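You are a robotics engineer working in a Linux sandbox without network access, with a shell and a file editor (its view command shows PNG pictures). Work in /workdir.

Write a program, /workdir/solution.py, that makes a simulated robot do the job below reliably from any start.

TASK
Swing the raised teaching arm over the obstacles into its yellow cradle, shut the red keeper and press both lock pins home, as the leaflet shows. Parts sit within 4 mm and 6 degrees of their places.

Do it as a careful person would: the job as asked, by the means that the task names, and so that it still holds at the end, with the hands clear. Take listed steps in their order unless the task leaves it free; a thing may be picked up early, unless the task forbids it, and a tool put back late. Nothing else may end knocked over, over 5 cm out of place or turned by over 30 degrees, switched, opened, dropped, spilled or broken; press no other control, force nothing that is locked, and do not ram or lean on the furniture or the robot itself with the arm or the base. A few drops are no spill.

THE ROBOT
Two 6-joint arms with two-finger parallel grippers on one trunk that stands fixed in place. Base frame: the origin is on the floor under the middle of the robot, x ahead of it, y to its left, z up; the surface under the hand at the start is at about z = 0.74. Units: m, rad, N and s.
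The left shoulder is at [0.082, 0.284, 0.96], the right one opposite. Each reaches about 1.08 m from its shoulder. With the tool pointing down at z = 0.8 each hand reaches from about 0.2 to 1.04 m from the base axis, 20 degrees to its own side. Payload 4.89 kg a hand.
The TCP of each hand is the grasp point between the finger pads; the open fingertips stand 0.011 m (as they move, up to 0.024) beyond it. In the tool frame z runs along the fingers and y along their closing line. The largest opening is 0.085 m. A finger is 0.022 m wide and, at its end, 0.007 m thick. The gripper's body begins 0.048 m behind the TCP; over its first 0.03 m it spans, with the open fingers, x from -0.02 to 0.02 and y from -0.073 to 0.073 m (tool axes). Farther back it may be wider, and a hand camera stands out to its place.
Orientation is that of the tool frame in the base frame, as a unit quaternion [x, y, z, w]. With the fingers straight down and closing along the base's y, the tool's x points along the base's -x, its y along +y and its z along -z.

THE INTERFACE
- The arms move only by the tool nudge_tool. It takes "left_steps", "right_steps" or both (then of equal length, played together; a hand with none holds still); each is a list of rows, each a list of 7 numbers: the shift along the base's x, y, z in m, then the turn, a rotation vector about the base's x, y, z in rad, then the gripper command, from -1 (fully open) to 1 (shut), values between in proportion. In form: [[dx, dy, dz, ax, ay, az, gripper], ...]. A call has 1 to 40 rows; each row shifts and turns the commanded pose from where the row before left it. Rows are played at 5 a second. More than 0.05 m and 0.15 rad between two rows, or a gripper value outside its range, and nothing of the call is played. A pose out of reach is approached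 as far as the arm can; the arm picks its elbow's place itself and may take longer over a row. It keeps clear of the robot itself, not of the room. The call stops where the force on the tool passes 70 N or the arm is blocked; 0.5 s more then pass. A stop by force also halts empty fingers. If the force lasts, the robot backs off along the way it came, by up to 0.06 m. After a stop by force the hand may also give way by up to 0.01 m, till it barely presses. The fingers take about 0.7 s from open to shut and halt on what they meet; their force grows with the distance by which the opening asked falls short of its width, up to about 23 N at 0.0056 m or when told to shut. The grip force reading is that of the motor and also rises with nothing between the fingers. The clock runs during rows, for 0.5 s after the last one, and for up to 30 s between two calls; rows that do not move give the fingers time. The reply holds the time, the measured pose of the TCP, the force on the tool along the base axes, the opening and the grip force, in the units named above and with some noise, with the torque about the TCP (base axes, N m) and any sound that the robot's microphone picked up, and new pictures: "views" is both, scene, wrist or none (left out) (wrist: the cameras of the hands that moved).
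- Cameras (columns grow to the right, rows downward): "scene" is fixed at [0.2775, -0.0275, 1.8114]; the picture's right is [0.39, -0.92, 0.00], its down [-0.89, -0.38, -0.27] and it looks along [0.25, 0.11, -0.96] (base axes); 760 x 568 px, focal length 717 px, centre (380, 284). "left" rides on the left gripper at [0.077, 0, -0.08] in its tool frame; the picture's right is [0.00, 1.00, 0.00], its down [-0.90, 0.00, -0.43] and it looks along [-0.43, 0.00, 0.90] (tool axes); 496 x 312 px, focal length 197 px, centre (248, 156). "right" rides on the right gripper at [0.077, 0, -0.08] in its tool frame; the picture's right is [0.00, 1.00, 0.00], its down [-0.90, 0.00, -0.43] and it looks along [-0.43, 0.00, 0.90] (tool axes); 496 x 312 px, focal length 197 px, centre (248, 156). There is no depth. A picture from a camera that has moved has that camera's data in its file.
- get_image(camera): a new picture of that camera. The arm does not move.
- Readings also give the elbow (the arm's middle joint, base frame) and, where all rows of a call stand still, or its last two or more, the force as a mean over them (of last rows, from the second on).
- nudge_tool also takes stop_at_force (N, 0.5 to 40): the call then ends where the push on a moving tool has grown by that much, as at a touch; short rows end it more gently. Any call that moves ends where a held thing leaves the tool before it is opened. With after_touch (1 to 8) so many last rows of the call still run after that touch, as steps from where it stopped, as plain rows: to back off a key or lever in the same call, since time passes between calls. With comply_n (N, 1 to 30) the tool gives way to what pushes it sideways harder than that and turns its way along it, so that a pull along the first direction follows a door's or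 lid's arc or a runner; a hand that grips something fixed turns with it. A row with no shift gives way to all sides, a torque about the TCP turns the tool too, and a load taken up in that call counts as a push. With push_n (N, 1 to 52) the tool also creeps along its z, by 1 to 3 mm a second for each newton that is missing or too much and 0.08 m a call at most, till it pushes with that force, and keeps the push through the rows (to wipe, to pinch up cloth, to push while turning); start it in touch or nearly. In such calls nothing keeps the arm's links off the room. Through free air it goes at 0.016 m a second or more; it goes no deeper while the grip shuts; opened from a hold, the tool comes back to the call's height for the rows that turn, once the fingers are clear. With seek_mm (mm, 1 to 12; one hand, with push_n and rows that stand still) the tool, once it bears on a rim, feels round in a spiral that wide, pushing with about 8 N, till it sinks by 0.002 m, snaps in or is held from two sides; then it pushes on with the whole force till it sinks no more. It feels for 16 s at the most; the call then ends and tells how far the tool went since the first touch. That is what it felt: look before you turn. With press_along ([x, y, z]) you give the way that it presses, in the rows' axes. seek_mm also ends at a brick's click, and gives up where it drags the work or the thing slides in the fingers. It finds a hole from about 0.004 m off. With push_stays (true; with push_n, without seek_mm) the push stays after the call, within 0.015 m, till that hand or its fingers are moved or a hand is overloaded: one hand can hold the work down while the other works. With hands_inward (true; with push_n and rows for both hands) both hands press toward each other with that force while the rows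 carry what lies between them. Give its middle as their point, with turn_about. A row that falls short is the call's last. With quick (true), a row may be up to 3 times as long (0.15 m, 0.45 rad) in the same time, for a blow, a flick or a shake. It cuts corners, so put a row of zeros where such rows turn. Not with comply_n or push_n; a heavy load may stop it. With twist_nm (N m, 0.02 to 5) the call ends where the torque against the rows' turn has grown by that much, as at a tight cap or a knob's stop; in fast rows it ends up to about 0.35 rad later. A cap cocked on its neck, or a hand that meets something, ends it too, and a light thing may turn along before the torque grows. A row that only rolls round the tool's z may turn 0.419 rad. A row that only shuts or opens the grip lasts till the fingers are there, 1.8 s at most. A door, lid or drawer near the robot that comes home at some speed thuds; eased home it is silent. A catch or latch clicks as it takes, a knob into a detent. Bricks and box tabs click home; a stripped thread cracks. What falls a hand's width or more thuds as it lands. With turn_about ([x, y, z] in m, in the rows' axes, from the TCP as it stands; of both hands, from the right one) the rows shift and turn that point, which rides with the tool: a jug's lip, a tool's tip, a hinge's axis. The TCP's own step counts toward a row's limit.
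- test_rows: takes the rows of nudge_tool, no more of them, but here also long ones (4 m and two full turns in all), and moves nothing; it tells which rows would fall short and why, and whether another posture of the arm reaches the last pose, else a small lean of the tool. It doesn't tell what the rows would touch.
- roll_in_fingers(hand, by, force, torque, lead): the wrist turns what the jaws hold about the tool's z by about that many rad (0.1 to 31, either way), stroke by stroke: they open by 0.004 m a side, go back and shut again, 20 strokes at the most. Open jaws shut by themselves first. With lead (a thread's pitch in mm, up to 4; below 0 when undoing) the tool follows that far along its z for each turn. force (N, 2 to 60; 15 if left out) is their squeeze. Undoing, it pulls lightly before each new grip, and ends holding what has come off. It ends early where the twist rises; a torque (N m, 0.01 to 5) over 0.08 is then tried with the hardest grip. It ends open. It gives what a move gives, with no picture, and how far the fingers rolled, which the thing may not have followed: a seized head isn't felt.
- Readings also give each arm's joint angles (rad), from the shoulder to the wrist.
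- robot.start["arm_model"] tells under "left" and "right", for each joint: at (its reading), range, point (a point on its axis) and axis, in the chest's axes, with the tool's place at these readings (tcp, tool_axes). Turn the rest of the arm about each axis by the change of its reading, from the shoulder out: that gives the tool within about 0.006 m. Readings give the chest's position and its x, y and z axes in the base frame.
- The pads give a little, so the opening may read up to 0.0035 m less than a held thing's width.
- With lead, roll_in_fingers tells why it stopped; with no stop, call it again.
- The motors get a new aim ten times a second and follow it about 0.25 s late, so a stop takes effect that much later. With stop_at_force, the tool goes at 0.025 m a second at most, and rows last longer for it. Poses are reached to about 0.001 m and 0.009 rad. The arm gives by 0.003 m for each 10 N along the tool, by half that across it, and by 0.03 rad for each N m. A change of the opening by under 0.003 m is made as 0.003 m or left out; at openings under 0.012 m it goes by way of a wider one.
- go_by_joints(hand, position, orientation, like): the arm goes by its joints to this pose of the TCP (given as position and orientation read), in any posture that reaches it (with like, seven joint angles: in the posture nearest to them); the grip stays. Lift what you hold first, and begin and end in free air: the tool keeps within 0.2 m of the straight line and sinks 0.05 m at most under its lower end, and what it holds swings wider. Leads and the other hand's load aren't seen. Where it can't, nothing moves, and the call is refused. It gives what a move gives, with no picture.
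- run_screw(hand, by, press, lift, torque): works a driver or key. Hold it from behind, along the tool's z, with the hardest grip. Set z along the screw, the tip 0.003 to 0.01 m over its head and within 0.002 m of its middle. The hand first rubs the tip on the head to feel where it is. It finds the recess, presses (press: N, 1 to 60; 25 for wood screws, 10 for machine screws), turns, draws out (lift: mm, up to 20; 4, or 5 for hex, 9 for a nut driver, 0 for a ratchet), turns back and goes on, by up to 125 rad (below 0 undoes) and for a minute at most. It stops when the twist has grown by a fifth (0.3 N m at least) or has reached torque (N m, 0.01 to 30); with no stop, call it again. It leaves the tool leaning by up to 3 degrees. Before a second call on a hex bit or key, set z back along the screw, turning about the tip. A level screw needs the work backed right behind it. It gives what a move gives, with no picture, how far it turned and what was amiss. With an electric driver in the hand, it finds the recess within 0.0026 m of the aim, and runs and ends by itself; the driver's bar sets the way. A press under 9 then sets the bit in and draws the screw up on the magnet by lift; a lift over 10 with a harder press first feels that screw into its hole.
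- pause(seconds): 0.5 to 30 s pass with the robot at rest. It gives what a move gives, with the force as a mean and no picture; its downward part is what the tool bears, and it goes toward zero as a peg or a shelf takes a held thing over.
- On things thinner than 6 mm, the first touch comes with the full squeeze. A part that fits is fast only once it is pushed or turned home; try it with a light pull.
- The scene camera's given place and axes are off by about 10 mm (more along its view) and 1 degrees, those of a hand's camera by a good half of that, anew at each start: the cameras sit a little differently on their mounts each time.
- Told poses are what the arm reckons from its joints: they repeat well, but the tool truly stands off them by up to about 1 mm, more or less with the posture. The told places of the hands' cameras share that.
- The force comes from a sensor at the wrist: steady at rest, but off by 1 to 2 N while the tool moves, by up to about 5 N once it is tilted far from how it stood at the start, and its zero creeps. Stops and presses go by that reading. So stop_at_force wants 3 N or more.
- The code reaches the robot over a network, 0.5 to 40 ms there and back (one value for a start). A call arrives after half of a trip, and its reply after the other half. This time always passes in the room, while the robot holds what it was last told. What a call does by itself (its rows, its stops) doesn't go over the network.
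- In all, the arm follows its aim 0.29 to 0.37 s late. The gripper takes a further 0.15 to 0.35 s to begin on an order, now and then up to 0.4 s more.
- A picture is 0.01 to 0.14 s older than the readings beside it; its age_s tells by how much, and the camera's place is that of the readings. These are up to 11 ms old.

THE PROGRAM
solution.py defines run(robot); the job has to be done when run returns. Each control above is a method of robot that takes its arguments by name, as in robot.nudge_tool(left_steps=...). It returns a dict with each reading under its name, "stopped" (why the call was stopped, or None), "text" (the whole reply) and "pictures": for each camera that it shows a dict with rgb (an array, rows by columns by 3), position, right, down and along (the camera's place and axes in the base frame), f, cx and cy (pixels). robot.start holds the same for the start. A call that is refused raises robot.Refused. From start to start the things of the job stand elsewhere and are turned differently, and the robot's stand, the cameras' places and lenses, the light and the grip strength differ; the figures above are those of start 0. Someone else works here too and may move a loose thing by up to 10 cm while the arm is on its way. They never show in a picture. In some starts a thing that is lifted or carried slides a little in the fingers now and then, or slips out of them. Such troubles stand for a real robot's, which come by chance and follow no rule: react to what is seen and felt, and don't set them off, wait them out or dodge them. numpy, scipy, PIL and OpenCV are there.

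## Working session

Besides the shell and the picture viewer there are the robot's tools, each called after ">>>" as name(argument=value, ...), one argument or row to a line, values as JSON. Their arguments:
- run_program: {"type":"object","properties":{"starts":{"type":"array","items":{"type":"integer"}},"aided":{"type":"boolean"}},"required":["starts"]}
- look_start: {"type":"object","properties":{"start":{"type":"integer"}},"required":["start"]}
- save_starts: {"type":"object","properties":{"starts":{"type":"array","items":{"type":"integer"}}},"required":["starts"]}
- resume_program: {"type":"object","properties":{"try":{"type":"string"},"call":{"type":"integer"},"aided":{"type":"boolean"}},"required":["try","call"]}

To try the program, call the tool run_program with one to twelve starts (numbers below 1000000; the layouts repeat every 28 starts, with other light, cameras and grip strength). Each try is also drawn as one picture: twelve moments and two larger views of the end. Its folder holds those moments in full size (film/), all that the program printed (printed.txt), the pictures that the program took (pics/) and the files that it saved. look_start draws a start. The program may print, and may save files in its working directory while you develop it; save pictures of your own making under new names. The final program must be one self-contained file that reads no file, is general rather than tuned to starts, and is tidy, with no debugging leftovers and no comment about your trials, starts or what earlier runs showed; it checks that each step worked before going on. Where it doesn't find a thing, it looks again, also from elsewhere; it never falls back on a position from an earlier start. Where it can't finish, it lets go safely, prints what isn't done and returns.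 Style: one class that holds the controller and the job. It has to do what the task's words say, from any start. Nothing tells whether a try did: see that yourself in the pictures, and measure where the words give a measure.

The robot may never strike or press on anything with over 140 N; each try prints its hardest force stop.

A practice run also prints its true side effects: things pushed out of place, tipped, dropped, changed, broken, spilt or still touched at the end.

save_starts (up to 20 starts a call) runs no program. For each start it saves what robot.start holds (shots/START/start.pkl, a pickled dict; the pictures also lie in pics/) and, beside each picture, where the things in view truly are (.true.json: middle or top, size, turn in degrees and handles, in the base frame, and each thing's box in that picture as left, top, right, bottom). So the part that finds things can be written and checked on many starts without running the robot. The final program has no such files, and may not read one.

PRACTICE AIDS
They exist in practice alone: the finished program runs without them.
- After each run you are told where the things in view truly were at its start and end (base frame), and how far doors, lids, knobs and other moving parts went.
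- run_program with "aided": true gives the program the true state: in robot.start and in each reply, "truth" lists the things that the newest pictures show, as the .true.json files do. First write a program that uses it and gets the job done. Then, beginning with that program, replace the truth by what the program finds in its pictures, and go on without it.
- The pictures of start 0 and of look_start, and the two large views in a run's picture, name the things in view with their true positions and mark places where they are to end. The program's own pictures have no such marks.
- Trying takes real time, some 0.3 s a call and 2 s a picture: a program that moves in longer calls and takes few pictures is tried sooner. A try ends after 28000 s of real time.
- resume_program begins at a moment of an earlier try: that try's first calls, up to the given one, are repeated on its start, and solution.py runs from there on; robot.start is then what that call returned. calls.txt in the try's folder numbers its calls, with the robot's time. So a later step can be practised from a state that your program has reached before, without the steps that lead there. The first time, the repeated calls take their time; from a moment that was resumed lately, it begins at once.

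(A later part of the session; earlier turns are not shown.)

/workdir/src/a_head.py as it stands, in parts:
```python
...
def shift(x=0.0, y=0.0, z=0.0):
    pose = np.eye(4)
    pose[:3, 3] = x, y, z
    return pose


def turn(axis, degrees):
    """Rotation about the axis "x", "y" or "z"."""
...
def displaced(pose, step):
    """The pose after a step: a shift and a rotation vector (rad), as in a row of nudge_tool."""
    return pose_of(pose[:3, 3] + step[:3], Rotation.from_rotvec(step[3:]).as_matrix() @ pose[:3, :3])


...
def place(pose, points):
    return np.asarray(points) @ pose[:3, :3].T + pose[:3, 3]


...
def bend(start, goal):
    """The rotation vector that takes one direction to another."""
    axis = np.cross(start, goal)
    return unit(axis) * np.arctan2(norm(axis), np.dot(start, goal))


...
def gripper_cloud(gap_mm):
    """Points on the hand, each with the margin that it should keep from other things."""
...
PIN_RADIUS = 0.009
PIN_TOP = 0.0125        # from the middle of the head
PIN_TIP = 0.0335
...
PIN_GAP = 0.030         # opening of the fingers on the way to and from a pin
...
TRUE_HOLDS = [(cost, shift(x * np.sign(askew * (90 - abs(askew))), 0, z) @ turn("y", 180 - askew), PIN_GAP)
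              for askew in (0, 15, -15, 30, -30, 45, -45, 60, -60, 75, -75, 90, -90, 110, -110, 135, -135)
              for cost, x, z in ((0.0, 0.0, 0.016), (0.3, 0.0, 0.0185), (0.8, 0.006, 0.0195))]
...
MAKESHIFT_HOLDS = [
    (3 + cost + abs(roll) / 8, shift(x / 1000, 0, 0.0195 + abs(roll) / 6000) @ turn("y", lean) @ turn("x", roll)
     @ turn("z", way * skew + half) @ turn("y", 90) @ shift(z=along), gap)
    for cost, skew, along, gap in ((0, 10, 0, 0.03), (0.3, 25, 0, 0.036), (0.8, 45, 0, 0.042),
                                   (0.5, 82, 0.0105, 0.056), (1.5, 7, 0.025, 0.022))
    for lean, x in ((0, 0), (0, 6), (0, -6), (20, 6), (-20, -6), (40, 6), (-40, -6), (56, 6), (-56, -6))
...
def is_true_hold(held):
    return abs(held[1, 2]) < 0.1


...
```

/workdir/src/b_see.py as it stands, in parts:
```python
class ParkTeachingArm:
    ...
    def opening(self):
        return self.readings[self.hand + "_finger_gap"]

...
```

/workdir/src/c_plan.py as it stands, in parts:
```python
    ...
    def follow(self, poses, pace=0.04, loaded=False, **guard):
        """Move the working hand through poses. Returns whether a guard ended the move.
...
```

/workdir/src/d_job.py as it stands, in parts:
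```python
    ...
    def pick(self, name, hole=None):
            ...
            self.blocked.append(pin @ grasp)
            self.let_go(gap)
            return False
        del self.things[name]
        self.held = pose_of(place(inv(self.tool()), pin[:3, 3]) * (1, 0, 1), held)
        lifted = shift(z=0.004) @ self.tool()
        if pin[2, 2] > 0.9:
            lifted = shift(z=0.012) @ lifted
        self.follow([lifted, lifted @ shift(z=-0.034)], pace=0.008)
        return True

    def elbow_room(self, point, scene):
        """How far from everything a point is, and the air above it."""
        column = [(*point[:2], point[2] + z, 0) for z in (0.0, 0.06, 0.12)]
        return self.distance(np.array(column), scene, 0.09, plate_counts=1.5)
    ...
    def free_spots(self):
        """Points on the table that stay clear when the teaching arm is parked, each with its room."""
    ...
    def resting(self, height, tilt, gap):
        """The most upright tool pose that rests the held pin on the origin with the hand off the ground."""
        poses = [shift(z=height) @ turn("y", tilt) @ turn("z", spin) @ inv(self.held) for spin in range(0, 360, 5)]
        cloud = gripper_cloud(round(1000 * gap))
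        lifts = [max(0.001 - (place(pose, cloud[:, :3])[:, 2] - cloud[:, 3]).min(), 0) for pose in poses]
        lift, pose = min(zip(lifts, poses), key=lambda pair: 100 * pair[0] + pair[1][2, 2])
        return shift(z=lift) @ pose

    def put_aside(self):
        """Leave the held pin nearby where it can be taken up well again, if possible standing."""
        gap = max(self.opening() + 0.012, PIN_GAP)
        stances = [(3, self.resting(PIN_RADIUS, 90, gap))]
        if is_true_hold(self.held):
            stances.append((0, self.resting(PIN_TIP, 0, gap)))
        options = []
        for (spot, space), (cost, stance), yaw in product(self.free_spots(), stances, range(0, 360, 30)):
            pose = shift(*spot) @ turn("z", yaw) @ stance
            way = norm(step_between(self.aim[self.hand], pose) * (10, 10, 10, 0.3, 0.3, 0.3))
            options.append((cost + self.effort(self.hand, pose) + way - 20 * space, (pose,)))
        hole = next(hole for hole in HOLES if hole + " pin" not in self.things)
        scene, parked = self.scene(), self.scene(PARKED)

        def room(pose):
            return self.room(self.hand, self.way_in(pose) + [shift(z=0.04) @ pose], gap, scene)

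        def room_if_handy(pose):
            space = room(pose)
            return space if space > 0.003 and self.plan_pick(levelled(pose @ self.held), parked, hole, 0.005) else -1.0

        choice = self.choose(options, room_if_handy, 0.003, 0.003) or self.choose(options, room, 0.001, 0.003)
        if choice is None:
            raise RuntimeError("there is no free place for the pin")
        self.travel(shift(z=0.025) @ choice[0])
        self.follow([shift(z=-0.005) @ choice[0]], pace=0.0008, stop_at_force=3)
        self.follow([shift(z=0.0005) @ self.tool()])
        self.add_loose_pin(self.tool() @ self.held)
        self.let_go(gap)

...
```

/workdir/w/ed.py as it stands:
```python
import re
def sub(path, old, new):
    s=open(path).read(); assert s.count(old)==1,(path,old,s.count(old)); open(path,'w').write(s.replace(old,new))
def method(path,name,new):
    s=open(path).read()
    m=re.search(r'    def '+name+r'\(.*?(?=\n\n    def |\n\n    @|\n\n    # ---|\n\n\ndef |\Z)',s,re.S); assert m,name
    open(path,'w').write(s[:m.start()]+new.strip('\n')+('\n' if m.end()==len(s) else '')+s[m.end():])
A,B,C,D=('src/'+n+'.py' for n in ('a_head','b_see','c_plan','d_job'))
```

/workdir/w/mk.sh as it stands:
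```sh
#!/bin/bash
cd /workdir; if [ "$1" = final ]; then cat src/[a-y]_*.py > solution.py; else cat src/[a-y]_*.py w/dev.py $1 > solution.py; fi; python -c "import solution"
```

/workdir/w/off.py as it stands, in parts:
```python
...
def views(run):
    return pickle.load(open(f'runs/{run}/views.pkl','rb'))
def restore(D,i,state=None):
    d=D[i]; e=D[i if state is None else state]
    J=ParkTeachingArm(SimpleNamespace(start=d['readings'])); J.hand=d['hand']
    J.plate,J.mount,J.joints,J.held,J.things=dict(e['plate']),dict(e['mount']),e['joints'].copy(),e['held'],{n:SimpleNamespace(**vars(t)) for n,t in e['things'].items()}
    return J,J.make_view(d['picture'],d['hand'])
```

```bash
cd /workdir && grep -n "plan_pick" runs/023_start92/log.txt | cut -c1-220; cat w/off.py | cut -c1-200 | head -40
```

```text
3: * plan_pick None (0.7s)
4: * plan_pick None (0.6s)
5: * plan_pick None (0.6s)
64: * plan_pick None (0.5s)
65: * plan_pick None (10.7s)
66: * plan_pick ('right', [0.04, 0.01, 0.0, 62.89]) (9.0s)
import pickle,numpy as np,cv2,sys,time,glob
from types import SimpleNamespace
np.set_printoptions(precision=2,suppress=True,linewidth=200)
exec(''.join(open(f).read() for f in sorted(glob.glob('src/[a-y]_*.py'))))
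def load(s):
    st,D=pickle.load(open(f'runs/007_start{s}/data.pkl','rb'))
    J=ParkTeachingArm(SimpleNamespace(start=st)); V={'left':[],'right':[]}
    def tcp(p):
        M=np.array([p['right'],p['down'],p['along']]).T; return np.array(p['position'])-M@NOMINAL_MOUNT[:3,:3].T@NOMINAL_MOUNT[:3,3]
    off={h:tcp(st['pictures'][h])-st[h+'_position'] for h in V}
    for h in V: V[h].append(J.make_view(st['pictures'][h],h))
    for h,r in D:
        if h=='scene': continue
        p=r['pictures'][h]; J.readings={h+'_position':tcp(p)-off[h],h+'_finger_gap':0.085}; V[h].append(J.make_view(p,h))
    J.readings=st
    T=st['truth']; P=np.array([t for t in T if 'upper' in t['name']][0]['pivot'])-[0,0,0.07]
    return J,V,P,T,off
def draw(J,v,k=2,links=None):
    im=cv2.resize((np.clip(v.rgb,0,1)**0.75*255).astype(np.uint8),None,fx=k,fy=k,interpolation=cv2.INTER_CUBIC)
    J.hand=v.hand; sc=J.scene()+v.gripper
    for part,fr in sc:
        pts,n=J.outline(v,part,fr,sc)
        for p in J.project(v,place(fr,pts)): cv2.circle(im,tuple((((p+.5)*k-.5)*16).round().astype(int)),12,(0,255,0) if part.colour in COLOURS else (255,0,255),-1,cv2.LINE_AA,4)
    return im[::-1,::-1,::-1]
def sheet(ims,cols,name='w/a.png'):
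    ims=list(ims)+[ims[0]*0]*(-len(ims)%cols); cv2.imwrite(name,np.vstack([np.hstack(ims[i:i+cols]) for i in range(0,len(ims),cols)]))
def calib(J,V):
    assert J.spot_fixture(V['left'][:2]+V['right'][:2])
    c=J.plate['left'][:3,3].copy(),J.joints.copy(); Q={}
    for h in V:
        J.hand=h; n=3 if h=='left' else 4
        vs=V[h][:n]
        J.fit_fixture(vs,0.02,3,(4,1,1,1,6),0.006,reaches=(10,6,3))
        for i in (1,0,2,3):
            vs=vs+[V[h][n+i]]; J.fit_fixture(vs,0.01,2,2,0.006,reaches=(8,4))
        Q[h]=J.fit_fixture(vs,0.01,2,2,0.006,reaches=(3,2))
    return c,Q
def views(run):
    return pickle.load(open(f'runs/{run}/views.pkl','rb'))
def restore(D,i,state=None):
```

```bash
cd /workdir && cat > w/t13.py <<'EOF'
exec(open('w/off.py').read())
D=views('023_start92')
J,_=restore(D,len(D)-1)
from collections import Counter
def lean(p): return np.degrees(np.arccos(-p[2,2]))
bad=Counter()
for i,(c,h,g) in enumerate(TRUE_HOLDS+MAKESHIFT_HOLDS):
    J.held=h; gap=max(g,PIN_GAP)
    if i>=len(TRUE_HOLDS) and i<len(TRUE_HOLDS+MAKESHIFT_HOLDS)-30 and i%7: continue
    r=[J.resting(a,t,gap) for a,t in ((PIN_RADIUS,90),(PIN_TIP,0),(PIN_TOP,180))]
    L=[lean(p) for p in r]; H=[((p@h)[2,3]-a)*1000 for p,a in zip(r,(PIN_RADIUS,PIN_TIP,PIN_TOP))]
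    if L[0]>58 and not (is_true_hold(h) and L[1]<58): print(i,c,is_true_hold(h),np.round(L),np.round(H,1))
EOF
python w/t13.py
```

```text
140 4.25 False [ 59. 143.  37.] [ 11.3 152.3   4.1]
259 4.55 False [ 58. 142.  38.] [ -0.  129.4   8.1]
266 4.55 False [ 58.  38. 142.] [ -0.    0.  150.4]
567 4.5 False [ 64.  35. 145.] [ 17.7   8.1 149. ]
574 5.75 False [ 65. 147.  33.] [ 19.  180.1  -0. ]
592 4 False [ 70.  20. 160.] [ 26.1   0.  170.4]
593 4 False [ 70.  20. 160.] [ 26.1   0.  170.4]
595 4 False [ 60.  32. 148.] [ 13.8   0.  177. ]
596 4 False [ 60.  32. 148.] [ 13.8   0.  177. ]
598 4 False [ 63.  32. 148.] [  2.2   0.  162.6]
599 4 False [ 63.  32. 148.] [  2.2   0.  162.6]
612 4 True [ 65. 155.  25.] [  1.9 146.9   0. ]
613 4 False [ 63. 148.  32.] [  2.2 141.6   0. ]
614 4 False [ 63. 148.  32.] [  2.2 141.6   0. ]
615 4 True [ 76. 155.  25.] [ 42. 163.   0.]
616 4 False [ 60. 148.  32.] [ 13.8 156.    0. ]
617 4 False [ 60. 148.  32.] [ 13.8 156.    0. ]
618 4 True [ 90. 180.   0.] [ 36.6 145.5   0. ]
619 4 False [ 70. 160.  20.] [ 26.1 149.4   0. ]
620 4 False [ 70. 160.  20.] [ 26.1 149.4   0. ]
```

```bash
cd /workdir && python - <<'EOF'
import re
s=open('src/b_see.py').read()
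for n in ('check_held','opening','fit_pin'):
    m=re.search(r'    def '+n+r'\(.*?(?=\n    def |\n    @|\Z)',s,re.S); print(m.group(0))
EOF
sed -n 64,80p runs/023_start92/log.txt | cut -c1-200
```

```text
    def check_held(self):
        """See where the fixture is from here, and whether the held pin has sunk or tilted in the fingers."""
        view = self.look()
        pose, parts = view.tool @ self.held, pin_solids("held")
        scene = [(part, pose) for part in parts] + view.gripper
        points, normals = map(np.vstack, zip(*(self.outline(view, part, pose, scene) for part in parts)))
        changes = np.array(list(product(np.arange(-0.008, 0.0161, 0.0005), range(-14, 15, 2))))
        poses = [shift(z=-sunk) @ pose @ turn("y", tilt) for sunk, tilt in changes]
        pixels, shades = self.project(view, np.array([place(each, points) for each in poses])), np.log(view.rgb + 0.03)
        across, along = (norm(sample(shades, pixels + way) - sample(shades, pixels - way), axis=2)
                         for way in (normals, normals[:, ::-1] * (1, -1)))
        on_edges = (np.maximum(across - along, 0) / (across + 0.25)).mean(1)
        unlikely = abs(changes) @ (2, 0.003) + (abs(changes) > 1e-4) @ (0.04, 0.08)
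        self.held = inv(view.tool) @ poses[np.argmax(on_edges - unlikely)]
        self.put_pin("held", view.tool @ self.held)
        self.fit_fixture([view], 0.0005, links=("plate", "turntable", "keeper"), reaches=(3, 2))
        del self.things["held"]

    def opening(self):
        return self.readings[self.hand + "_finger_gap"]

    # ------------------------------------------------------------ the model of the scene

    def fit_pin(self, name, pose, views, shift_by, turn_by=(0, 0)):
        return self.fit_thing(pin_solids(name), pose, views, np.r_[np.broadcast_to(shift_by, 3), turn_by, 0])

 * plan_pick None (0.5s)
 * plan_pick None (10.7s)
 * plan_pick ('right', [0.04, 0.01, 0.0, 62.89]) (9.0s)
   #7 562s r [54.4, -138.8, 174.9] lean [0.0, 0.0] yaw -30.0 F [-0.3, 0.2, 0.1] gap 27.1  [-0.0, 0.1, -0.9, 1.6, 0.0]
   #8 567s r [2.4, -183.5, 149.3] lean [2.0, 1.0] yaw 63.0 F [-0.3, 0.2, 0.3] gap 27.1  [-0.0, 0.1, -0.9, 1.6, 0.0]
   view 2 # 10
 * fit_pin loose pin 0 q0.80 [2.6, -181.5, 87.9] axis[0.48, 0.2, 0.85] moved[0.3, -0.6, 0.0] (0.0s)
   #11 570s r [2.8, -183.4, 126.7] lean [2.0, 1.0] yaw 63.0 F [-0.5, -0.2, 0.3] gap 27.1  [-0.0, 0.1, -0.9, 1.6, 0.0] ([3.0, 3.0, 48.0], 31)
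   #12 571s r [3.0, -182.7, 117.2] lean [2.0, 1.0] yaw 63.0 F [0.0, 0.0, 0.4] gap 27.1  [-0.0, 0.1, -0.9, 1.6, 0.0] ([3.0, 3.0, 39.0], 31)
   #13 572s r [2.7, -182.2, 111.9] lean [2.0, 1.0] yaw 63.0 F [-0.5, 0.0, 0.2] gap 27.1  [-0.0, 0.1, -0.9, 1.6, 0.0] ([3.0, 3.0, 33.0], 31)
   #14 574s r [2.5, -181.8, 113.3] lean [2.0, 1.0] yaw 63.0 F [-1.9, 1.2, 3.0] gap 18.5  [-0.0, 0.0, -0.9, 1.7, 0.0] ([3.0, 2.0, 35.0], 22)
   #15 576s r [3.4, -182.8, 151.0] lean [2.0, 1.0] yaw 63.0 F [-0.2, 0.0, -0.2] gap 18.0  [-0.0, 0.0, -0.9, 1.7, 0.0] ([3.0, 1.0, 36.0], 19)
>> insert keeper
>> put_aside
Traceback (most recent call last):
  File "solution.py", line 1566, in run
    try: J.run()
```

```bash
cd /workdir && python - <<'EOF'
exec(open('w/ed.py').read())
method(D,'resting','''    def stances(self, gap):
        """Tool poses that rest the held pin on the origin with the hand off the ground, each with a cost."""
        cloud, standing = gripper_cloud(round(1000 * gap)), 0 if is_true_hold(self.held) else 5
        for cost, height, tilt in ((standing, PIN_TIP, 0), (3, PIN_RADIUS, 90), (7, PIN_TOP, 180)):
            pins = [shift(z=height) @ turn("y", tilt) @ turn("z", spin) for spin in range(0, 360, 5)]
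            poses = pins @ inv(self.held)
            lifts = [max(0.001 - (place(pose, cloud[:, :3])[:, 2] - cloud[:, 3]).min(), 0) for pose in poses]
            lift, pose = min(zip(lifts, poses), key=lambda pair: 100 * pair[0] + pair[1][2, 2])
            yield cost + 200 * lift, shift(z=lift) @ pose
''')
sub(D,'''        stances = [(3, self.resting(PIN_RADIUS, 90, gap))]
        if is_true_hold(self.held):
            stances.append((0, self.resting(PIN_TIP, 0, gap)))
''','')
sub(D,'product(self.free_spots(), stances, range','product(self.free_spots(), self.stances(gap), range')
sub(D,'''        self.follow([lifted, lifted @ shift(z=-0.034)], pace=0.008)
        return True
''','''        self.follow([lifted, lifted @ shift(z=-0.034)], pace=0.008)
        axis = self.held[:3, 2]
        if abs(self.opening() - 2 * PIN_RADIUS) < 0.001 and abs(axis[1]) < 0.5:     # the pads have squared it
            self.held = displaced(self.held, np.r_[0, 0, 0, bend(axis, axis * (1, 0, 1))])
        return True
''')
EOF
awk 'length>120' src/*.py; grep -n "def stances" -A12 src/d_job.py; w/mk.sh w/x_res.py; cat w/mkres.py | cut -c1-250; for r in 021_start34 022_start74 023_start92; do head -3 runs/$r/calls.txt | cut -c1-200; done
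```

```text
350:    def stances(self, gap):
351-        """Tool poses that rest the held pin on the origin with the hand off the ground, each with a cost."""
352-        cloud, standing = gripper_cloud(round(1000 * gap)), 0 if is_true_hold(self.held) else 5
353-        for cost, height, tilt in ((standing, PIN_TIP, 0), (3, PIN_RADIUS, 90), (7, PIN_TOP, 180)):
354-            pins = [shift(z=height) @ turn("y", tilt) @ turn("z", spin) for spin in range(0, 360, 5)]
355-            poses = pins @ inv(self.held)
356-            lifts = [max(0.001 - (place(pose, cloud[:, :3])[:, 2] - cloud[:, 3]).min(), 0) for pose in poses]
357-            lift, pose = min(zip(lifts, poses), key=lambda pair: 100 * pair[0] + pair[1][2, 2])
358-            yield cost + 200 * lift, shift(z=lift) @ pose
359-
360-    def put_aside(self):
361-        """Leave the held pin nearby where it can be taken up well again, if possible standing."""
362-        gap = max(self.opening() + 0.012, PIN_GAP)
# python w/mkres.py RUN... : harness that resumes the keeper pin from the last view of one of these runs
import pickle,sys,base64
S=[]
for r in sys.argv[1:]:
    d=pickle.load(open(f'runs/{r}/views.pkl','rb'))[-1]; print(r,'call',d['n'])
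    S.append({k:d[k] for k in ('hand','plate','mount','joints','things')}|{'at':d['readings'][d['hand']+'_position']})
open('w/x_res.py','w').write(f'''
import base64
_S = pickle.loads(base64.b64decode({base64.b64encode(pickle.dumps(S))!r}))
def _run(s):
    d = min(_S, key=lambda d: norm(np.array(d['at']) - s.readings[d['hand'] + '_position'])); d.pop('at'); vars(s).update(d)
    s.gap = {{h: round(s.readings[h + '_finger_gap'], 3) for h in SIDES}}; s.well_fitted = set(BYSTANDERS) & set(s.things)
    s.carry_out(lambda: s.lock('keeper'), 10); s.withdraw(); print('DONE')
ParkTeachingArm.run = _run
''')
1 1.6 s nudge_tool
2 2.6 s pause
3 2.7 s get_image
1 1.4 s nudge_tool
2 2.5 s pause
3 2.5 s get_image
1 1.3 s nudge_tool
2 2.3 s pause
3 2.3 s get_image
```

>>> resume_program(
  try="020_start92",
  call=312,
  aided=true,
)

```text
start 92: the program ran to its end; ended at 772 s after 144 calls; force stops 0; side effects: none; picture: runs/024_start92/film.png
truly, at the start (base frame, m): lock pin middle [0.758, 0.405, 0.763], turned -135.0 degrees; lock pin middle [0.597, -0.317, 0.763], turned -176.0 degrees; teaching arm hand middle [0.589, 0.232, 0.909], turned to -42.0 degrees (shut 0.0, open -42.0); teaching arm forearm middle [0.626, 0.13, 0.906], turned to 28.0 degrees (shut 0.0, open 28.0); keeper bar middle [0.706, -0.22, 0.832], turned to 90.0 degrees (shut 0.0, open 90.0); teaching arm upper link middle [0.657, 0.045, 0.869], turned to 16.0 degrees (shut 0.0, open 16.0); wooden pillar middle [0.5, 0.14, 0.782], turned -110.0 degrees; pin holder middle [0.69, -0.41, 0.753], turned -90.0 degrees; pin holder middle [0.69, 0.31, 0.753], turned -90.0 degrees; marker cone middle [0.49, 0.02, 0.792], turned -78.0 degrees; teaching arm turntable middle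 [0.674, 0.012, 0.786], turned to -160.0 degrees (shut 0.0, open -160.0); leaflet middle [0.859, -0.105, 0.873], turned -90.0 degrees; green cylinder middle [0.5, -0.1, 0.775], turned -90.0 degrees
truly, at the end (base frame, m): lock pin middle [0.614, 0.01, 0.777], turned 10.0 degrees; lock pin middle [0.648, -0.218, 0.833], turned -84.0 degrees; wooden pillar middle [0.5, 0.14, 0.782], turned -110.0 degrees
truly, parts that move: teaching arm hand turns from 0 (shut) to -42 (open) degrees: -42 at the start, -42 to 2 on the way, 2 at the end; teaching arm forearm turns from 0 (shut) to 28 (open) degrees: 28 at the start, -0.9 to 28 on the way, -0.9 at the end; keeper bar turns from 0 (shut) to 90 (open) degrees: 90 at the start, 0 to 90 on the way, -0 at the end; teaching arm upper link turns from 0 (shut) to 16 (open) degrees: 16 at the start, -0 to 16 on the way, -0 at the end; teaching arm turntable turns from 0 (shut) to -160 (open) degrees: -160 at the start, -160 to 0.3 on the way, 0.3 at the end
```

```bash
cd /workdir && grep -n ">>\|Trying\|DONE" runs/024_start92/log.txt | cut -c1-200; grep -n -A22 ">> insert" runs/024_start92/log.txt | grep -v "fit_\|view" | cut -c1-190 | head -60
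```

```text
1:>> lock keeper
2:>> pick loose pin 0 keeper
6:>> inspect loose pin 0
75:>> insert keeper
197:>> put_aside
204:>> lock keeper
205:>> pick loose pin 0 keeper
207:>> inspect loose pin 0
213:>> lock keeper
214:>> pick loose pin 0 keeper
216:>> inspect loose pin 0
285:>> insert keeper
305:>> press keeper
320:DONE
75:>> insert keeper
76-   #16 571s r [-37.1, -232.0, 163.3] lean [6.0, -29.0] yaw 11.0 F [2.4, 0.4, 0.5] gap 17.5  [0.3, -0.0, -0.9, 2.0, 0.0] ([-4.0, 1.0, 32.0], 13)
79- * check_held [-6.1, 0.0, 21.1] askew -29 (0.1s)
80-   #19 573s r [-37.9, -231.6, 154.0] lean [5.0, -29.0] yaw 11.0 F [1.8, 0.7, -0.2] gap 17.5  [0.3, -0.0, -0.9, 2.0, 0.0] ([-3.0, 1.0, 32.0], 13)
81-   #20 574s r [-37.2, -232.1, 150.0] lean [5.0, -29.0] yaw 11.0 F [1.8, 0.5, 0.4] gap 17.5  [0.3, -0.0, -0.9, 2.0, 0.0] ([-3.0, 1.0, 32.0], 13)
82-   #21 575s r [-37.9, -231.5, 147.4] lean [6.0, -29.0] yaw 11.0 F [1.8, 0.4, -0.1] gap 17.5  [0.3, -0.0, -0.9, 2.0, 0.0] ([-3.0, 0.0, 31.0], 13)
83- * depth_in -7.0 (0.0s)
84-   #22 578s r [-37.8, -231.5, 140.8] lean [6.0, -29.0] yaw 11.0 F [2.8, 0.5, 0.7] gap 17.5 stopped in row 11 (right hand): the force on the tool changed by as mu [0.3, -0.0, -0.9, 2.0, 0.
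85- * depth_in -0.4 (0.0s)
86-   #23 580s r [-38.0, -231.5, 140.7] lean [6.0, -29.0] yaw 11.0 F [2.6, 0.6, 1.3] gap 17.5 stopped in row 5 (right hand): the force on the tool changed by as muc [0.3, -0.0, -0.9, 2.0, 0.
87- * depth_in -0.3 (0.0s)
88-   #24 582s r [-38.1, -231.0, 161.7] lean [6.0, -29.0] yaw 11.0 F [2.2, 0.5, -0.1] gap 17.5  [0.3, -0.0, -0.9, 2.0, 0.0] ([-3.0, 1.0, 32.0], 13)
91- * check_held [-6.1, 0.0, 21.1] askew -29 (0.1s)
92-   #27 584s r [-37.2, -231.6, 153.5] lean [5.0, -29.0] yaw 11.0 F [2.0, 0.3, -0.2] gap 17.5  [0.3, -0.0, -0.9, 2.0, 0.0] ([-4.0, 0.0, 31.0], 13)
93-   #28 585s r [-37.6, -231.5, 149.5] lean [5.0, -29.0] yaw 11.0 F [1.9, 0.6, 0.3] gap 17.5  [0.3, -0.0, -0.9, 2.0, 0.0] ([-4.0, 0.0, 31.0], 13)
94-   #29 586s r [-37.3, -231.2, 147.3] lean [5.0, -29.0] yaw 11.0 F [2.1, 0.4, 0.2] gap 17.5  [0.3, -0.0, -0.9, 2.0, 0.0] ([-4.0, -0.0, 31.0], 13)
95- * depth_in -6.8 (0.0s)
96-   #30 588s r [-37.6, -231.6, 140.9] lean [6.0, -29.0] yaw 11.0 F [2.3, 0.9, 1.1] gap 17.5 stopped in row 11 (right hand): the force on the tool changed by as mu [0.3, -0.0, -0.9, 2.0, 0.
97- * depth_in -0.6 (0.0s)
--
285:>> insert keeper
286-   #122 724s r [-39.5, -217.9, 151.8] lean [-30.0, -52.0] yaw 150.0 F [4.5, 0.2, -0.5] gap 18.0  [0.3, -0.0, -0.9, 2.0, 0.1] ([-4.0, -1.0, 24.0], 1)
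289- * check_held [4.3, 0.0, 20.8] askew 60 (0.1s)
290-   #125 726s r [-38.7, -217.8, 144.0] lean [-30.0, -52.0] yaw 150.0 F [4.0, -0.5, 0.0] gap 18.0  [0.3, -0.0, -0.9, 2.0, 0.1] ([-5.0, 0.0, 24.0], 1)
291-   #126 727s r [-39.5, -218.5, 140.7] lean [-30.0, -52.0] yaw 150.0 F [3.9, 0.5, -0.4] gap 18.0  [0.3, -0.0, -0.9, 2.0, 0.1] ([-4.0, -1.0, 24.0], 1)
292-   #127 728s r [-40.3, -217.8, 138.6] lean [-30.0, -52.0] yaw 150.0 F [3.9, 0.1, -0.7] gap 18.0  [0.3, -0.0, -0.9, 2.0, 0.1] ([-4.0, -0.0, 24.0], 1)
293- * depth_in -6.7 (0.0s)
294-   #128 732s r [-39.6, -218.3, 125.0] lean [-30.0, -52.0] yaw 150.0 F [4.2, -0.2, -0.1] gap 18.0 stopped in row 17 (right hand): the force on the tool changed by as mu [0.3, -0.0, -0.9, 
295- * depth_in 6.8 (0.0s)
296- * depth_in 6.8 (0.0s)
297- * depth_in 6.8 (0.0s)
298- * depth_in 6.8 (0.0s)
299-   #129 738s r [-40.3, -218.0, 116.5] lean [-30.0, -52.0] yaw 149.0 F [4.5, -0.2, 7.9] gap 18.0  [0.3, -0.0, -0.9, 2.0, -0.0] ([-4.0, -0.0, 24.0], 2)
300- * depth_in 15.1 (0.0s)
301- * depth_in 15.1 (0.0s)
302- * depth_in 15.1 (0.0s)
303-   #130 740s r [-40.3, -218.0, 116.5] lean [-30.0, -52.0] yaw 149.0 F [3.6, 0.1, -0.4] gap 30.5  [0.3, -0.0, -0.9, 2.0, -0.0] ([-3.0, -1.0, 25.0], 1)
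304-   #131 741s r [-67.0, -202.8, 131.3] lean [-30.0, -52.0] yaw 150.0 F [3.9, 0.0, -0.7] gap 30.5  [0.3, -0.0, -0.9, 2.0, -0.0] ([-0.0, -1.0, 59.0], 1)
305->> press keeper
306-   #132 747s r [-23.6, -227.7, 177.3] lean [0.0, -0.0] yaw 0.0 F [-0.3, 0.0, -0.2] gap 30.5  [0.3, -0.0, -0.9, 2.0, -0.0]
307-   #133 749s r [-23.6, -227.7, 177.3] lean [0.0, -0.0] yaw -0.0 F [-0.2, -0.5, -0.6] gap 0.0  [0.3, -0.0, -0.9, 2.0, -0.0]
```

```bash
cd /workdir && python - <<'EOF'
exec(open('w/ed.py').read())
sub(D,'''        axis = self.held[:3, 2]
        if abs(self.opening() - 2 * PIN_RADIUS) < 0.001 and abs(axis[1]) < 0.5:     # the pads have squared it
            self.held = displaced(self.held, np.r_[0, 0, 0, bend(axis, axis * (1, 0, 1))])
''','')
EOF
w/mk.sh w/x_res.py
```

```text
(no output)
```

>>> resume_program(
  try="020_start92",
  call=312,
  aided=true,
)

```text
start 92: the program ran to its end; ended at 695 s after 81 calls; force stops 0; side effects: none; picture: runs/025_start92/film.png
truly, at the start (base frame, m): lock pin middle [0.758, 0.405, 0.763], turned -135.0 degrees; lock pin middle [0.597, -0.317, 0.763], turned -176.0 degrees; teaching arm hand middle [0.589, 0.232, 0.909], turned to -42.0 degrees (shut 0.0, open -42.0); teaching arm forearm middle [0.626, 0.13, 0.906], turned to 28.0 degrees (shut 0.0, open 28.0); keeper bar middle [0.706, -0.22, 0.832], turned to 90.0 degrees (shut 0.0, open 90.0); teaching arm upper link middle [0.657, 0.045, 0.869], turned to 16.0 degrees (shut 0.0, open 16.0); wooden pillar middle [0.5, 0.14, 0.782], turned -110.0 degrees; pin holder middle [0.69, -0.41, 0.753], turned -90.0 degrees; pin holder middle [0.69, 0.31, 0.753], turned -90.0 degrees; marker cone middle [0.49, 0.02, 0.792], turned -78.0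 degrees; teaching arm turntable middle [0.674, 0.012, 0.786], turned to -160.0 degrees (shut 0.0, open -160.0); leaflet middle [0.859, -0.105, 0.873], turned -90.0 degrees; green cylinder middle [0.5, -0.1, 0.775], turned -90.0 degrees
truly, at the end (base frame, m): lock pin middle [0.614, 0.01, 0.777], turned 10.0 degrees; lock pin middle [0.648, -0.218, 0.833], turned 38.0 degrees; wooden pillar middle [0.5, 0.14, 0.782], turned -110.0 degrees
truly, parts that move: teaching arm hand turns from 0 (shut) to -42 (open) degrees: -42 at the start, -42 to 1.8 on the way, 1.8 at the end; teaching arm forearm turns from 0 (shut) to 28 (open) degrees: 28 at the start, -0.9 to 28 on the way, -0.9 at the end; keeper bar turns from 0 (shut) to 90 (open) degrees: 90 at the start, 0 to 90 on the way, -0 at the end; teaching arm upper link turns from 0 (shut) to 16 (open) degrees: 16 at the start, 0 to 16 on the way, 0 at the end; teaching arm turntable turns from 0 (shut) to -160 (open) degrees: -160 at the start, -160 to -0 on the way, -0 at the end
```

```bash
cd /workdir && w/mk.sh final && wc solution.py && grep -n "truth\|open(\|pickle\|imwrite" solution.py; awk 'length>120' solution.py; python -m pyflakes solution.py 2>/dev/null; tail -5 solution.py
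```

```text
 1505  9385 80136 solution.py
            self.withdraw()


def run(robot):
    ParkTeachingArm(robot).run()
```

>>> run_program(
  starts=[1020,1021,1024,1025,1008,1009,1010,1011,1012,1013],
)

```text
start 1020: the program ran to its end; ended at 464 s after 265 calls; force stops 0; side effects: none; picture: runs/026_start1020/film.png
truly, at the start (base frame, m): lock pin middle [0.685, 0.176, 0.763], turned -162.0 degrees; lock pin middle [0.608, -0.288, 0.763], turned -170.0 degrees; teaching arm forearm middle [0.626, 0.23, 0.906], turned to 28.0 degrees (shut 0.0, open 28.0); teaching arm hand middle [0.589, 0.332, 0.909], turned to -42.0 degrees (shut 0.0, open -42.0); teaching arm upper link middle [0.657, 0.145, 0.869], turned to 16.0 degrees (shut 0.0, open 16.0); wooden pillar middle [0.5, 0.24, 0.782], turned -110.0 degrees; marker cone middle [0.49, 0.12, 0.792], turned -78.0 degrees; teaching arm turntable middle [0.674, 0.111, 0.786], turned to -160.0 degrees (shut 0.0, open -160.0); keeper bar middle [0.706, -0.12, 0.832], turned to 90.0 degrees (shut 0.0, open 90.0); green cylinder middle [0.5, 0.0, 0.775], turned -90.0 degrees; pin holder middle [0.69, -0.31, 0.753], turned -90.0 degrees; pin holder middle [0.69, 0.41, 0.753], turned -90.0 degrees; leaflet middle [0.873, 0.113, 0.873], turned -75.0 degrees
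truly, at the end (base frame, m): lock pin middle [0.614, 0.11, 0.777], turned -176.0 degrees; lock pin middle [0.648, -0.118, 0.833], turned -155.0 degrees; wooden pillar middle [0.5, 0.24, 0.782], turned -110.0 degrees
truly, parts that move: teaching arm forearm turns from 0 (shut) to 28 (open) degrees: 28 at the start, -1.7 to 28 on the way, -1.4 at the end; teaching arm hand turns from 0 (shut) to -42 (open) degrees: -42 at the start, -42.8 to 1.6 on the way, 1.5 at the end; teaching arm upper link turns from 0 (shut) to 16 (open) degrees: 16 at the start, 0.4 to 16.3 on the way, 0.4 at the end; teaching arm turntable turns from 0 (shut) to -160 (open) degrees: -160 at the start, -160 to 0.5 on the way, 0.1 at the end; keeper bar turns from 0 (shut) to 90 (open) degrees: 90 at the start, -0 to 91.3 on the way, 0 at the end
The teaching arm is parked and locked.

start 1021: the program ran to its end; ended at 436 s after 245 calls; force stops 0; side effects: none; picture: runs/026_start1021/film.png
truly, at the start (base frame, m): lock pin middle [0.689, 0.472, 0.763], turned -54.0 degrees; lock pin middle [0.705, -0.113, 0.763], turned 145.0 degrees; teaching arm hand middle [0.589, 0.282, 0.909], turned to -42.0 degrees (shut 0.0, open -42.0); teaching arm forearm middle [0.626, 0.18, 0.906], turned to 28.0 degrees (shut 0.0, open 28.0); pin holder middle [0.69, 0.36, 0.753], turned -90.0 degrees; teaching arm upper link middle [0.657, 0.095, 0.869], turned to 16.0 degrees (shut 0.0, open 16.0); keeper bar middle [0.706, -0.17, 0.832], turned to 90.0 degrees (shut 0.0, open 90.0); wooden pillar middle [0.5, 0.19, 0.782], turned -110.0 degrees; green cylinder middle [0.5, -0.05, 0.775], turned -90.0 degrees; teaching arm turntable middle [0.674, 0.062, 0.786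], turned to -160.0 degrees (shut 0.0, open -160.0); marker cone middle [0.49, 0.07, 0.792], turned -78.0 degrees
truly, at the end (base frame, m): lock pin middle [0.614, 0.06, 0.777], turned -83.0 degrees; lock pin middle [0.648, -0.168, 0.833], turned 174.0 degrees; wooden pillar middle [0.5, 0.19, 0.782], turned -110.0 degrees
truly, parts that move: teaching arm hand turns from 0 (shut) to -42 (open) degrees: -42 at the start, -42.5 to 1.4 on the way, 1.3 at the end; teaching arm forearm turns from 0 (shut) to 28 (open) degrees: 28 at the start, -0.9 to 28 on the way, -0.8 at the end; teaching arm upper link turns from 0 (shut) to 16 (open) degrees: 16 at the start, 0 to 16.6 on the way, 0 at the end; keeper bar turns from 0 (shut) to 90 (open) degrees: 90 at the start, -0 to 91 on the way, 0.1 at the end; teaching arm turntable turns from 0 (shut) to -160 (open) degrees: -160 at the start, -160 to 0.4 on the way, 0.3 at the end
The teaching arm is parked and locked.

start 1024: the program ran to its end; ended at 524 s after 289 calls; force stops 0; side effects: none; picture: runs/026_start1024/film.png
truly, at the start (base frame, m): lock pin middle [0.791, -0.185, 0.763], turned 78.0 degrees; teaching arm hand middle [0.689, 0.382, 0.909], turned to -42.0 degrees (shut 0.0, open -42.0); teaching arm forearm middle [0.726, 0.28, 0.906], turned to 28.0 degrees (shut 0.0, open 28.0); teaching arm upper link middle [0.757, 0.195, 0.869], turned to 16.0 degrees (shut 0.0, open 16.0); wooden pillar middle [0.6, 0.29, 0.782], turned -110.0 degrees; marker cone middle [0.59, 0.17, 0.792], turned -78.0 degrees; teaching arm turntable middle [0.774, 0.161, 0.786], turned to -160.0 degrees (shut 0.0, open -160.0); pin holder middle [0.79, 0.46, 0.753], turned -90.0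 degrees; keeper bar middle [0.806, -0.07, 0.832], turned to 90.0 degrees (shut 0.0, open 90.0); green cylinder middle [0.6, 0.05, 0.775], turned -90.0 degrees; pin holder middle [0.79, -0.26, 0.753], turned -90.0 degrees
truly, at the end (base frame, m): lock pin middle [0.714, 0.16, 0.777], turned 129.0 degrees; lock pin middle [0.748, -0.068, 0.833], turned 135.0 degrees
truly, parts that move: teaching arm hand turns from 0 (shut) to -42 (open) degrees: -42 at the start, -42.5 to 2.7 on the way, -0.2 at the end; teaching arm forearm turns from 0 (shut) to 28 (open) degrees: 28 at the start, -1.5 to 28.1 on the way, -0.6 at the end; teaching arm upper link turns from 0 (shut) to 16 (open) degrees: 16 at the start, 0.4 to 16.4 on the way, 0.4 at the end; teaching arm turntable turns from 0 (shut) to -160 (open) degrees: -160 at the start, -160.1 to 0.3 on the way, 0.1 at the end; keeper bar turns from 0 (shut) to 90 (open) degrees: 90 at the start, -0 to 90 on the way, 0.2 at the end
The teaching arm is parked and locked.

start 1025: the program ran to its end; ended at 537 s after 299 calls; force stops 0; side effects: none; picture: runs/026_start1025/film.png
truly, at the start (base frame, m): lock pin middle [0.625, 0.063, 0.759], turned 168.0 degrees; lock pin middle [0.531, -0.116, 0.763], turned -85.0 degrees; teaching arm forearm middle [0.526, 0.13, 0.906], turned to 28.0 degrees (shut 0.0, open 28.0); teaching arm hand middle [0.489, 0.232, 0.909], turned to -42.0 degrees (shut 0.0, open -42.0); teaching arm upper link middle [0.557, 0.045, 0.869], turned to 16.0 degrees (shut 0.0, open 16.0); teaching arm turntable middle [0.574, 0.012, 0.786], turned to -160.0 degrees (shut 0.0, open -160.0); wooden pillar middle [0.4, 0.14, 0.782], turned -110.0 degrees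; keeper bar middle [0.606, -0.22, 0.832], turned to 90.0 degrees (shut 0.0, open 90.0); marker cone middle [0.39, 0.02, 0.792], turned -78.0 degrees; pin holder middle [0.59, 0.31, 0.753], turned -90.0 degrees; green cylinder middle [0.4, -0.1, 0.775], turned -90.0 degrees; pin holder middle [0.59, -0.41, 0.753], turned -90.0 degrees; leaflet middle [0.777, -0.157, 0.873], turned -97.0 degrees
truly, at the end (base frame, m): lock pin middle [0.548, -0.218, 0.833], turned 125.0 degrees; pin holder middle [0.59, 0.31, 0.753], turned -90.0 degrees; pin holder middle [0.59, -0.41, 0.753], turned -90.0 degrees
truly, parts that move: teaching arm forearm turns from 0 (shut) to 28 (open) degrees: 28 at the start, -1.3 to 29.2 on the way, -1.3 at the end; teaching arm hand turns from 0 (shut) to -42 (open) degrees: -42 at the start, -42.5 to 1.1 on the way, 0.8 at the end; teaching arm upper link turns from 0 (shut) to 16 (open) degrees: 16 at the start, 0.4 to 16.1 on the way, 0.4 at the end; teaching arm turntable turns from 0 (shut) to -160 (open) degrees: -160 at the start, -160 to 0.4 on the way, 0.2 at the end; keeper bar turns from 0 (shut) to 90 (open) degrees: 90 at the start, -0 to 90 on the way, 0 at the end
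Trying again, as the pin has slipped out of its grip.
Trying again, as the pin has slipped out of its grip.
The teaching arm is parked and locked.

start 1008: the program ran to its end; ended at 389 s after 223 calls; force stops 0; side effects: none; picture: runs/026_start1008/film.png
truly, at the start (base frame, m): lock pin middle [0.699, 0.518, 0.763], turned 125.0 degrees; lock pin middle [0.622, -0.283, 0.763], turned 75.0 degrees; teaching arm hand middle [0.589, 0.332, 0.909], turned to -42.0 degrees (shut 0.0, open -42.0); keeper bar middle [0.706, -0.12, 0.832], turned to 90.0 degrees (shut 0.0, open 90.0); teaching arm forearm middle [0.626, 0.23, 0.906], turned to 28.0 degrees (shut 0.0, open 28.0); pin holder middle [0.69, 0.41, 0.753], turned -90.0 degrees; green cylinder middle [0.5, 0.0, 0.775], turned -90.0 degrees; teaching arm upper link middle [0.657, 0.145, 0.869], turned to 16.0 degrees (shut 0.0, open 16.0); pin holder middle [0.69, -0.31, 0.753], turned -90.0 degrees; wooden pillar middle [0.5, 0.24, 0.782], turned -110.0 degrees; teaching arm turntable middle [0.674, 0.111, 0.786], turned to -160.0 degrees (shut 0.0, open -160.0); marker cone middle [0.49, 0.12, 0.792], turned -78.0 degrees
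truly, at the end (base frame, m): lock pin middle [0.614, 0.11, 0.777], turned 94.0 degrees; lock pin middle [0.648, -0.118, 0.833], turned 90.0 degrees; wooden pillar middle [0.5, 0.24, 0.782], turned -110.0 degrees
truly, parts that move: teaching arm hand turns from 0 (shut) to -42 (open) degrees: -42 at the start, -42.5 to 0.7 on the way, 0.7 at the end; keeper bar turns from 0 (shut) to 90 (open) degrees: 90 at the start, -0 to 90.3 on the way, 0.1 at the end; teaching arm forearm turns from 0 (shut) to 28 (open) degrees: 28 at the start, -1.4 to 28.6 on the way, -0.6 at the end; teaching arm upper link turns from 0 (shut) to 16 (open) degrees: 16 at the start, 0.1 to 16.1 on the way, 0.1 at the end; teaching arm turntable turns from 0 (shut) to -160 (open) degrees: -160 at the start, -160 to 0.4 on the way, 0.2 at the end
The teaching arm is parked and locked.

start 1009: the program ran to its end; ended at 402 s after 225 calls; force stops 0; side effects: none; picture: runs/026_start1009/film.png
truly, at the start (base frame, m): lock pin middle [0.766, 0.374, 0.763], turned 18.0 degrees; lock pin middle [0.867, -0.03, 0.763], turned 76.0 degrees; teaching arm hand middle [0.689, 0.232, 0.909], turned to -42.0 degrees (shut 0.0, open -42.0); green cylinder middle [0.6, -0.1, 0.775], turned -90.0 degrees; keeper bar middle [0.806, -0.22, 0.832], turned to 90.0 degrees (shut 0.0, open 90.0); teaching arm upper link middle [0.757, 0.045, 0.869], turned to 16.0 degrees (shut 0.0, open 16.0); marker cone middle [0.59, 0.02, 0.792], turned -78.0 degrees; teaching arm forearm middle [0.726, 0.13, 0.906], turned to 28.0 degrees (shut 0.0, open 28.0); teaching arm turntable middle [0.774, 0.011, 0.786], turned to -160.0 degrees (shut 0.0, open -160.0); wooden pillar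 middle [0.6, 0.14, 0.782], turned -110.0 degrees; pin holder middle [0.79, 0.31, 0.753], turned -90.0 degrees; pin holder middle [0.79, -0.41, 0.753], turned -90.0 degrees
truly, at the end (base frame, m): lock pin middle [0.714, 0.01, 0.777], turned 3.0 degrees; lock pin middle [0.748, -0.218, 0.833], turned -14.0 degrees
truly, parts that move: teaching arm hand turns from 0 (shut) to -42 (open) degrees: -42 at the start, -42.5 to -0.5 on the way, -0.8 at the end; keeper bar turns from 0 (shut) to 90 (open) degrees: 90 at the start, -0 to 91.1 on the way, 0 at the end; teaching arm upper link turns from 0 (shut) to 16 (open) degrees: 16 at the start, 0.6 to 16 on the way, 0.6 at the end; teaching arm forearm turns from 0 (shut) to 28 (open) degrees: 28 at the start, -1.3 to 28.5 on the way, -0.7 at the end; teaching arm turntable turns from 0 (shut) to -160 (open) degrees: -160 at the start, -160 to 0.2 on the way, -0.2 at the end
The teaching arm is parked and locked.

start 1010: the program ran to its end; ended at 497 s after 288 calls; force stops 0; side effects: none; picture: runs/026_start1010/film.png
truly, at the start (base frame, m): lock pin middle [0.791, 0.29, 0.763], turned -20.0 degrees; lock pin middle [0.901, -0.267, 0.763], turned 23.0 degrees; teaching arm forearm middle [0.726, 0.28, 0.906], turned to 28.0 degrees (shut 0.0, open 28.0); teaching arm hand middle [0.689, 0.382, 0.909], turned to -42.0 degrees (shut 0.0, open -42.0); wooden pillar middle [0.6, 0.29, 0.782], turned -110.0 degrees; teaching arm upper link middle [0.757, 0.195, 0.869], turned to 16.0 degrees (shut 0.0, open 16.0); marker cone middle [0.59, 0.17, 0.792], turned -78.0 degrees; green cylinder middle [0.6, 0.05, 0.775], turned -90.0 degrees; keeper bar middle [0.806, -0.07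, 0.832], turned to 90.0 degrees (shut 0.0, open 90.0); pin holder middle [0.79, -0.26, 0.753], turned -90.0 degrees; teaching arm turntable middle [0.774, 0.161, 0.786], turned to -160.0 degrees (shut 0.0, open -160.0)
truly, at the end (base frame, m): lock pin middle [0.714, 0.16, 0.777], turned -36.0 degrees; lock pin middle [0.748, -0.068, 0.833], turned 39.0 degrees
truly, parts that move: teaching arm forearm turns from 0 (shut) to 28 (open) degrees: 28 at the start, -1.2 to 28 on the way, -1.1 at the end; teaching arm hand turns from 0 (shut) to -42 (open) degrees: -42 at the start, -42.8 to 2.6 on the way, -0.2 at the end; teaching arm upper link turns from 0 (shut) to 16 (open) degrees: 16 at the start, 0.7 to 16.3 on the way, 0.7 at the end; keeper bar turns from 0 (shut) to 90 (open) degrees: 90 at the start, -0 to 90.7 on the way, 0.1 at the end; teaching arm turntable turns from 0 (shut) to -160 (open) degrees: -160 at the start, -160 to 0.3 on the way, 0 at the end
The teaching arm is parked and locked.

start 1011: the program ran to its end; ended at 433 s after 264 calls; force stops 0; side effects: none; picture: runs/026_start1011/film.png
truly, at the start (base frame, m): lock pin middle [0.645, 0.189, 0.763], turned -172.0 degrees; lock pin middle [0.529, -0.223, 0.763], turned -47.0 degrees; teaching arm forearm middle [0.626, 0.18, 0.906], turned to 28.0 degrees (shut 0.0, open 28.0); teaching arm hand middle [0.589, 0.282, 0.909], turned to -42.0 degrees (shut 0.0, open -42.0); teaching arm upper link middle [0.657, 0.095, 0.869], turned to 16.0 degrees (shut 0.0, open 16.0); keeper bar middle [0.706, -0.17, 0.832], turned to 90.0 degrees (shut 0.0, open 90.0); wooden pillar middle [0.5, 0.19, 0.782], turned -110.0 degrees; green cylinder middle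 [0.5, -0.05, 0.775], turned -90.0 degrees; marker cone middle [0.49, 0.07, 0.792], turned -78.0 degrees; teaching arm turntable middle [0.674, 0.061, 0.786], turned to -160.0 degrees (shut 0.0, open -160.0); pin holder middle [0.69, -0.36, 0.753], turned -90.0 degrees; pin holder middle [0.69, 0.36, 0.753], turned -90.0 degrees; leaflet middle [0.873, 0.061, 0.873], turned -104.0 degrees
truly, at the end (base frame, m): lock pin middle [0.614, 0.06, 0.777], turned 158.0 degrees; lock pin middle [0.648, -0.169, 0.833], turned -47.0 degrees; wooden pillar middle [0.5, 0.19, 0.782], turned -110.0 degrees
truly, parts that move: teaching arm forearm turns from 0 (shut) to 28 (open) degrees: 28 at the start, -0.2 to 29 on the way, 0.4 at the end; teaching arm hand turns from 0 (shut) to -42 (open) degrees: -42 at the start, -42.7 to 3.2 on the way, -0.8 at the end; teaching arm upper link turns from 0 (shut) to 16 (open) degrees: 16 at the start, -0.1 to 16.3 on the way, -0.1 at the end; keeper bar turns from 0 (shut) to 90 (open) degrees: 90 at the start, -0 to 90 on the way, 0.5 at the end; teaching arm turntable turns from 0 (shut) to -160 (open) degrees: -160 at the start, -160 to 0.2 on the way, 0.1 at the end
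The teaching arm is parked and locked.

start 1012: the program ran to its end; ended at 380 s after 223 calls; force stops 0; side effects: none; picture: runs/026_start1012/film.png
truly, at the start (base frame, m): lock pin middle [0.662, 0.364, 0.763], turned -7.0 degrees; lock pin middle [0.47, -0.288, 0.763], turned -32.0 degrees; teaching arm hand middle [0.489, 0.282, 0.909], turned to -42.0 degrees (shut 0.0, open -42.0); teaching arm forearm middle [0.526, 0.18, 0.906], turned to 28.0 degrees (shut 0.0, open 28.0); keeper bar middle [0.606, -0.17, 0.832], turned to 90.0 degrees (shut 0.0, open 90.0); teaching arm upper link middle [0.557, 0.095, 0.869], turned to 16.0 degrees (shut 0.0, open 16.0); pin holder middle [0.59, 0.36, 0.753], turned -90.0 degrees; pin holder middle [0.59, -0.36, 0.753], turned -90.0 degrees; wooden pillar middle [0.4, 0.19, 0.782], turned -110.0 degrees; teaching arm turntable middle [0.574, 0.061, 0.786], turned to -160.0 degrees (shut 0.0, open -160.0); green cylinder middle [0.4, -0.05, 0.775], turned -90.0 degrees; notebook middle [0.85, 0.44, 0.746], turned -97.0 degrees; marker cone middle [0.39, 0.07, 0.792], turned -78.0 degrees
truly, at the end (base frame, m): lock pin middle [0.514, 0.06, 0.777], turned -51.0 degrees; lock pin middle [0.548, -0.168, 0.833], turned -15.0 degrees; pin holder middle [0.59, 0.36, 0.753], turned -90.0 degrees; pin holder middle [0.59, -0.36, 0.753], turned -90.0 degrees; wooden pillar middle [0.4, 0.19, 0.782], turned -110.0 degrees
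truly, parts that move: teaching arm hand turns from 0 (shut) to -42 (open) degrees: -42 at the start, -42.5 to 0.7 on the way, 0.4 at the end; teaching arm forearm turns from 0 (shut) to 28 (open) degrees: 28 at the start, -0.7 to 28 on the way, -0.6 at the end; keeper bar turns from 0 (shut) to 90 (open) degrees: 90 at the start, -0 to 90.7 on the way, 0.1 at the end; teaching arm upper link turns from 0 (shut) to 16 (open) degrees: 16 at the start, 0.2 to 16.2 on the way, 0.2 at the end; teaching arm turntable turns from 0 (shut) to -160 (open) degrees: -160 at the start, -160 to 0.3 on the way, 0.2 at the end
The teaching arm is parked and locked.

start 1013: the program ran to its end; ended at 421 s after 246 calls; force stops 0; side effects: none; picture: runs/026_start1013/film.png
truly, at the start (base frame, m): lock pin middle [0.665, 0.26, 0.763], turned -48.0 degrees; lock pin middle [0.541, -0.273, 0.763], turned -90.0 degrees; teaching arm forearm middle [0.576, 0.18, 0.906], turned to 28.0 degrees (shut 0.0, open 28.0); teaching arm hand middle [0.539, 0.282, 0.909], turned to -42.0 degrees (shut 0.0, open -42.0); teaching arm upper link middle [0.607, 0.095, 0.869], turned to 16.0 degrees (shut 0.0, open 16.0); keeper bar middle [0.656, -0.17, 0.832], turned to 90.0 degrees (shut 0.0, open 90.0); wooden pillar middle [0.45, 0.19, 0.782], turned -110.0 degrees; teaching arm turntable middle [0.624, 0.061, 0.786], turned to -160.0 degrees (shut 0.0, open -160.0); marker cone middle [0.44, 0.07, 0.792], turned -78.0 degrees; green cylinder middle [0.45, -0.05, 0.775], turned -90.0 degrees; pin holder middle [0.64, -0.36, 0.753], turned -90.0 degrees; pin holder middle [0.64, 0.36, 0.753], turned -90.0 degrees; leaflet middle [0.831, 0.083, 0.873], turned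 -100.0 degrees
truly, at the end (base frame, m): lock pin middle [0.564, 0.06, 0.777], turned -78.0 degrees; lock pin middle [0.598, -0.168, 0.833], turned -75.0 degrees; wooden pillar middle [0.45, 0.19, 0.782], turned -110.0 degrees; pin holder middle [0.64, 0.36, 0.753], turned -90.0 degrees
truly, parts that move: teaching arm forearm turns from 0 (shut) to 28 (open) degrees: 28 at the start, 0.2 to 28.7 on the way, 0.5 at the end; teaching arm hand turns from 0 (shut) to -42 (open) degrees: -42 at the start, -42.6 to 2.3 on the way, -0.6 at the end; teaching arm upper link turns from 0 (shut) to 16 (open) degrees: 16 at the start, -0.2 to 16.2 on the way, -0.2 at the end; keeper bar turns from 0 (shut) to 90 (open) degrees: 90 at the start, -0 to 90.6 on the way, 0.1 at the end; teaching arm turntable turns from 0 (shut) to -160 (open) degrees: -160 at the start, -160 to 0.4 on the way, 0.1 at the end
The teaching arm is parked and locked.
```

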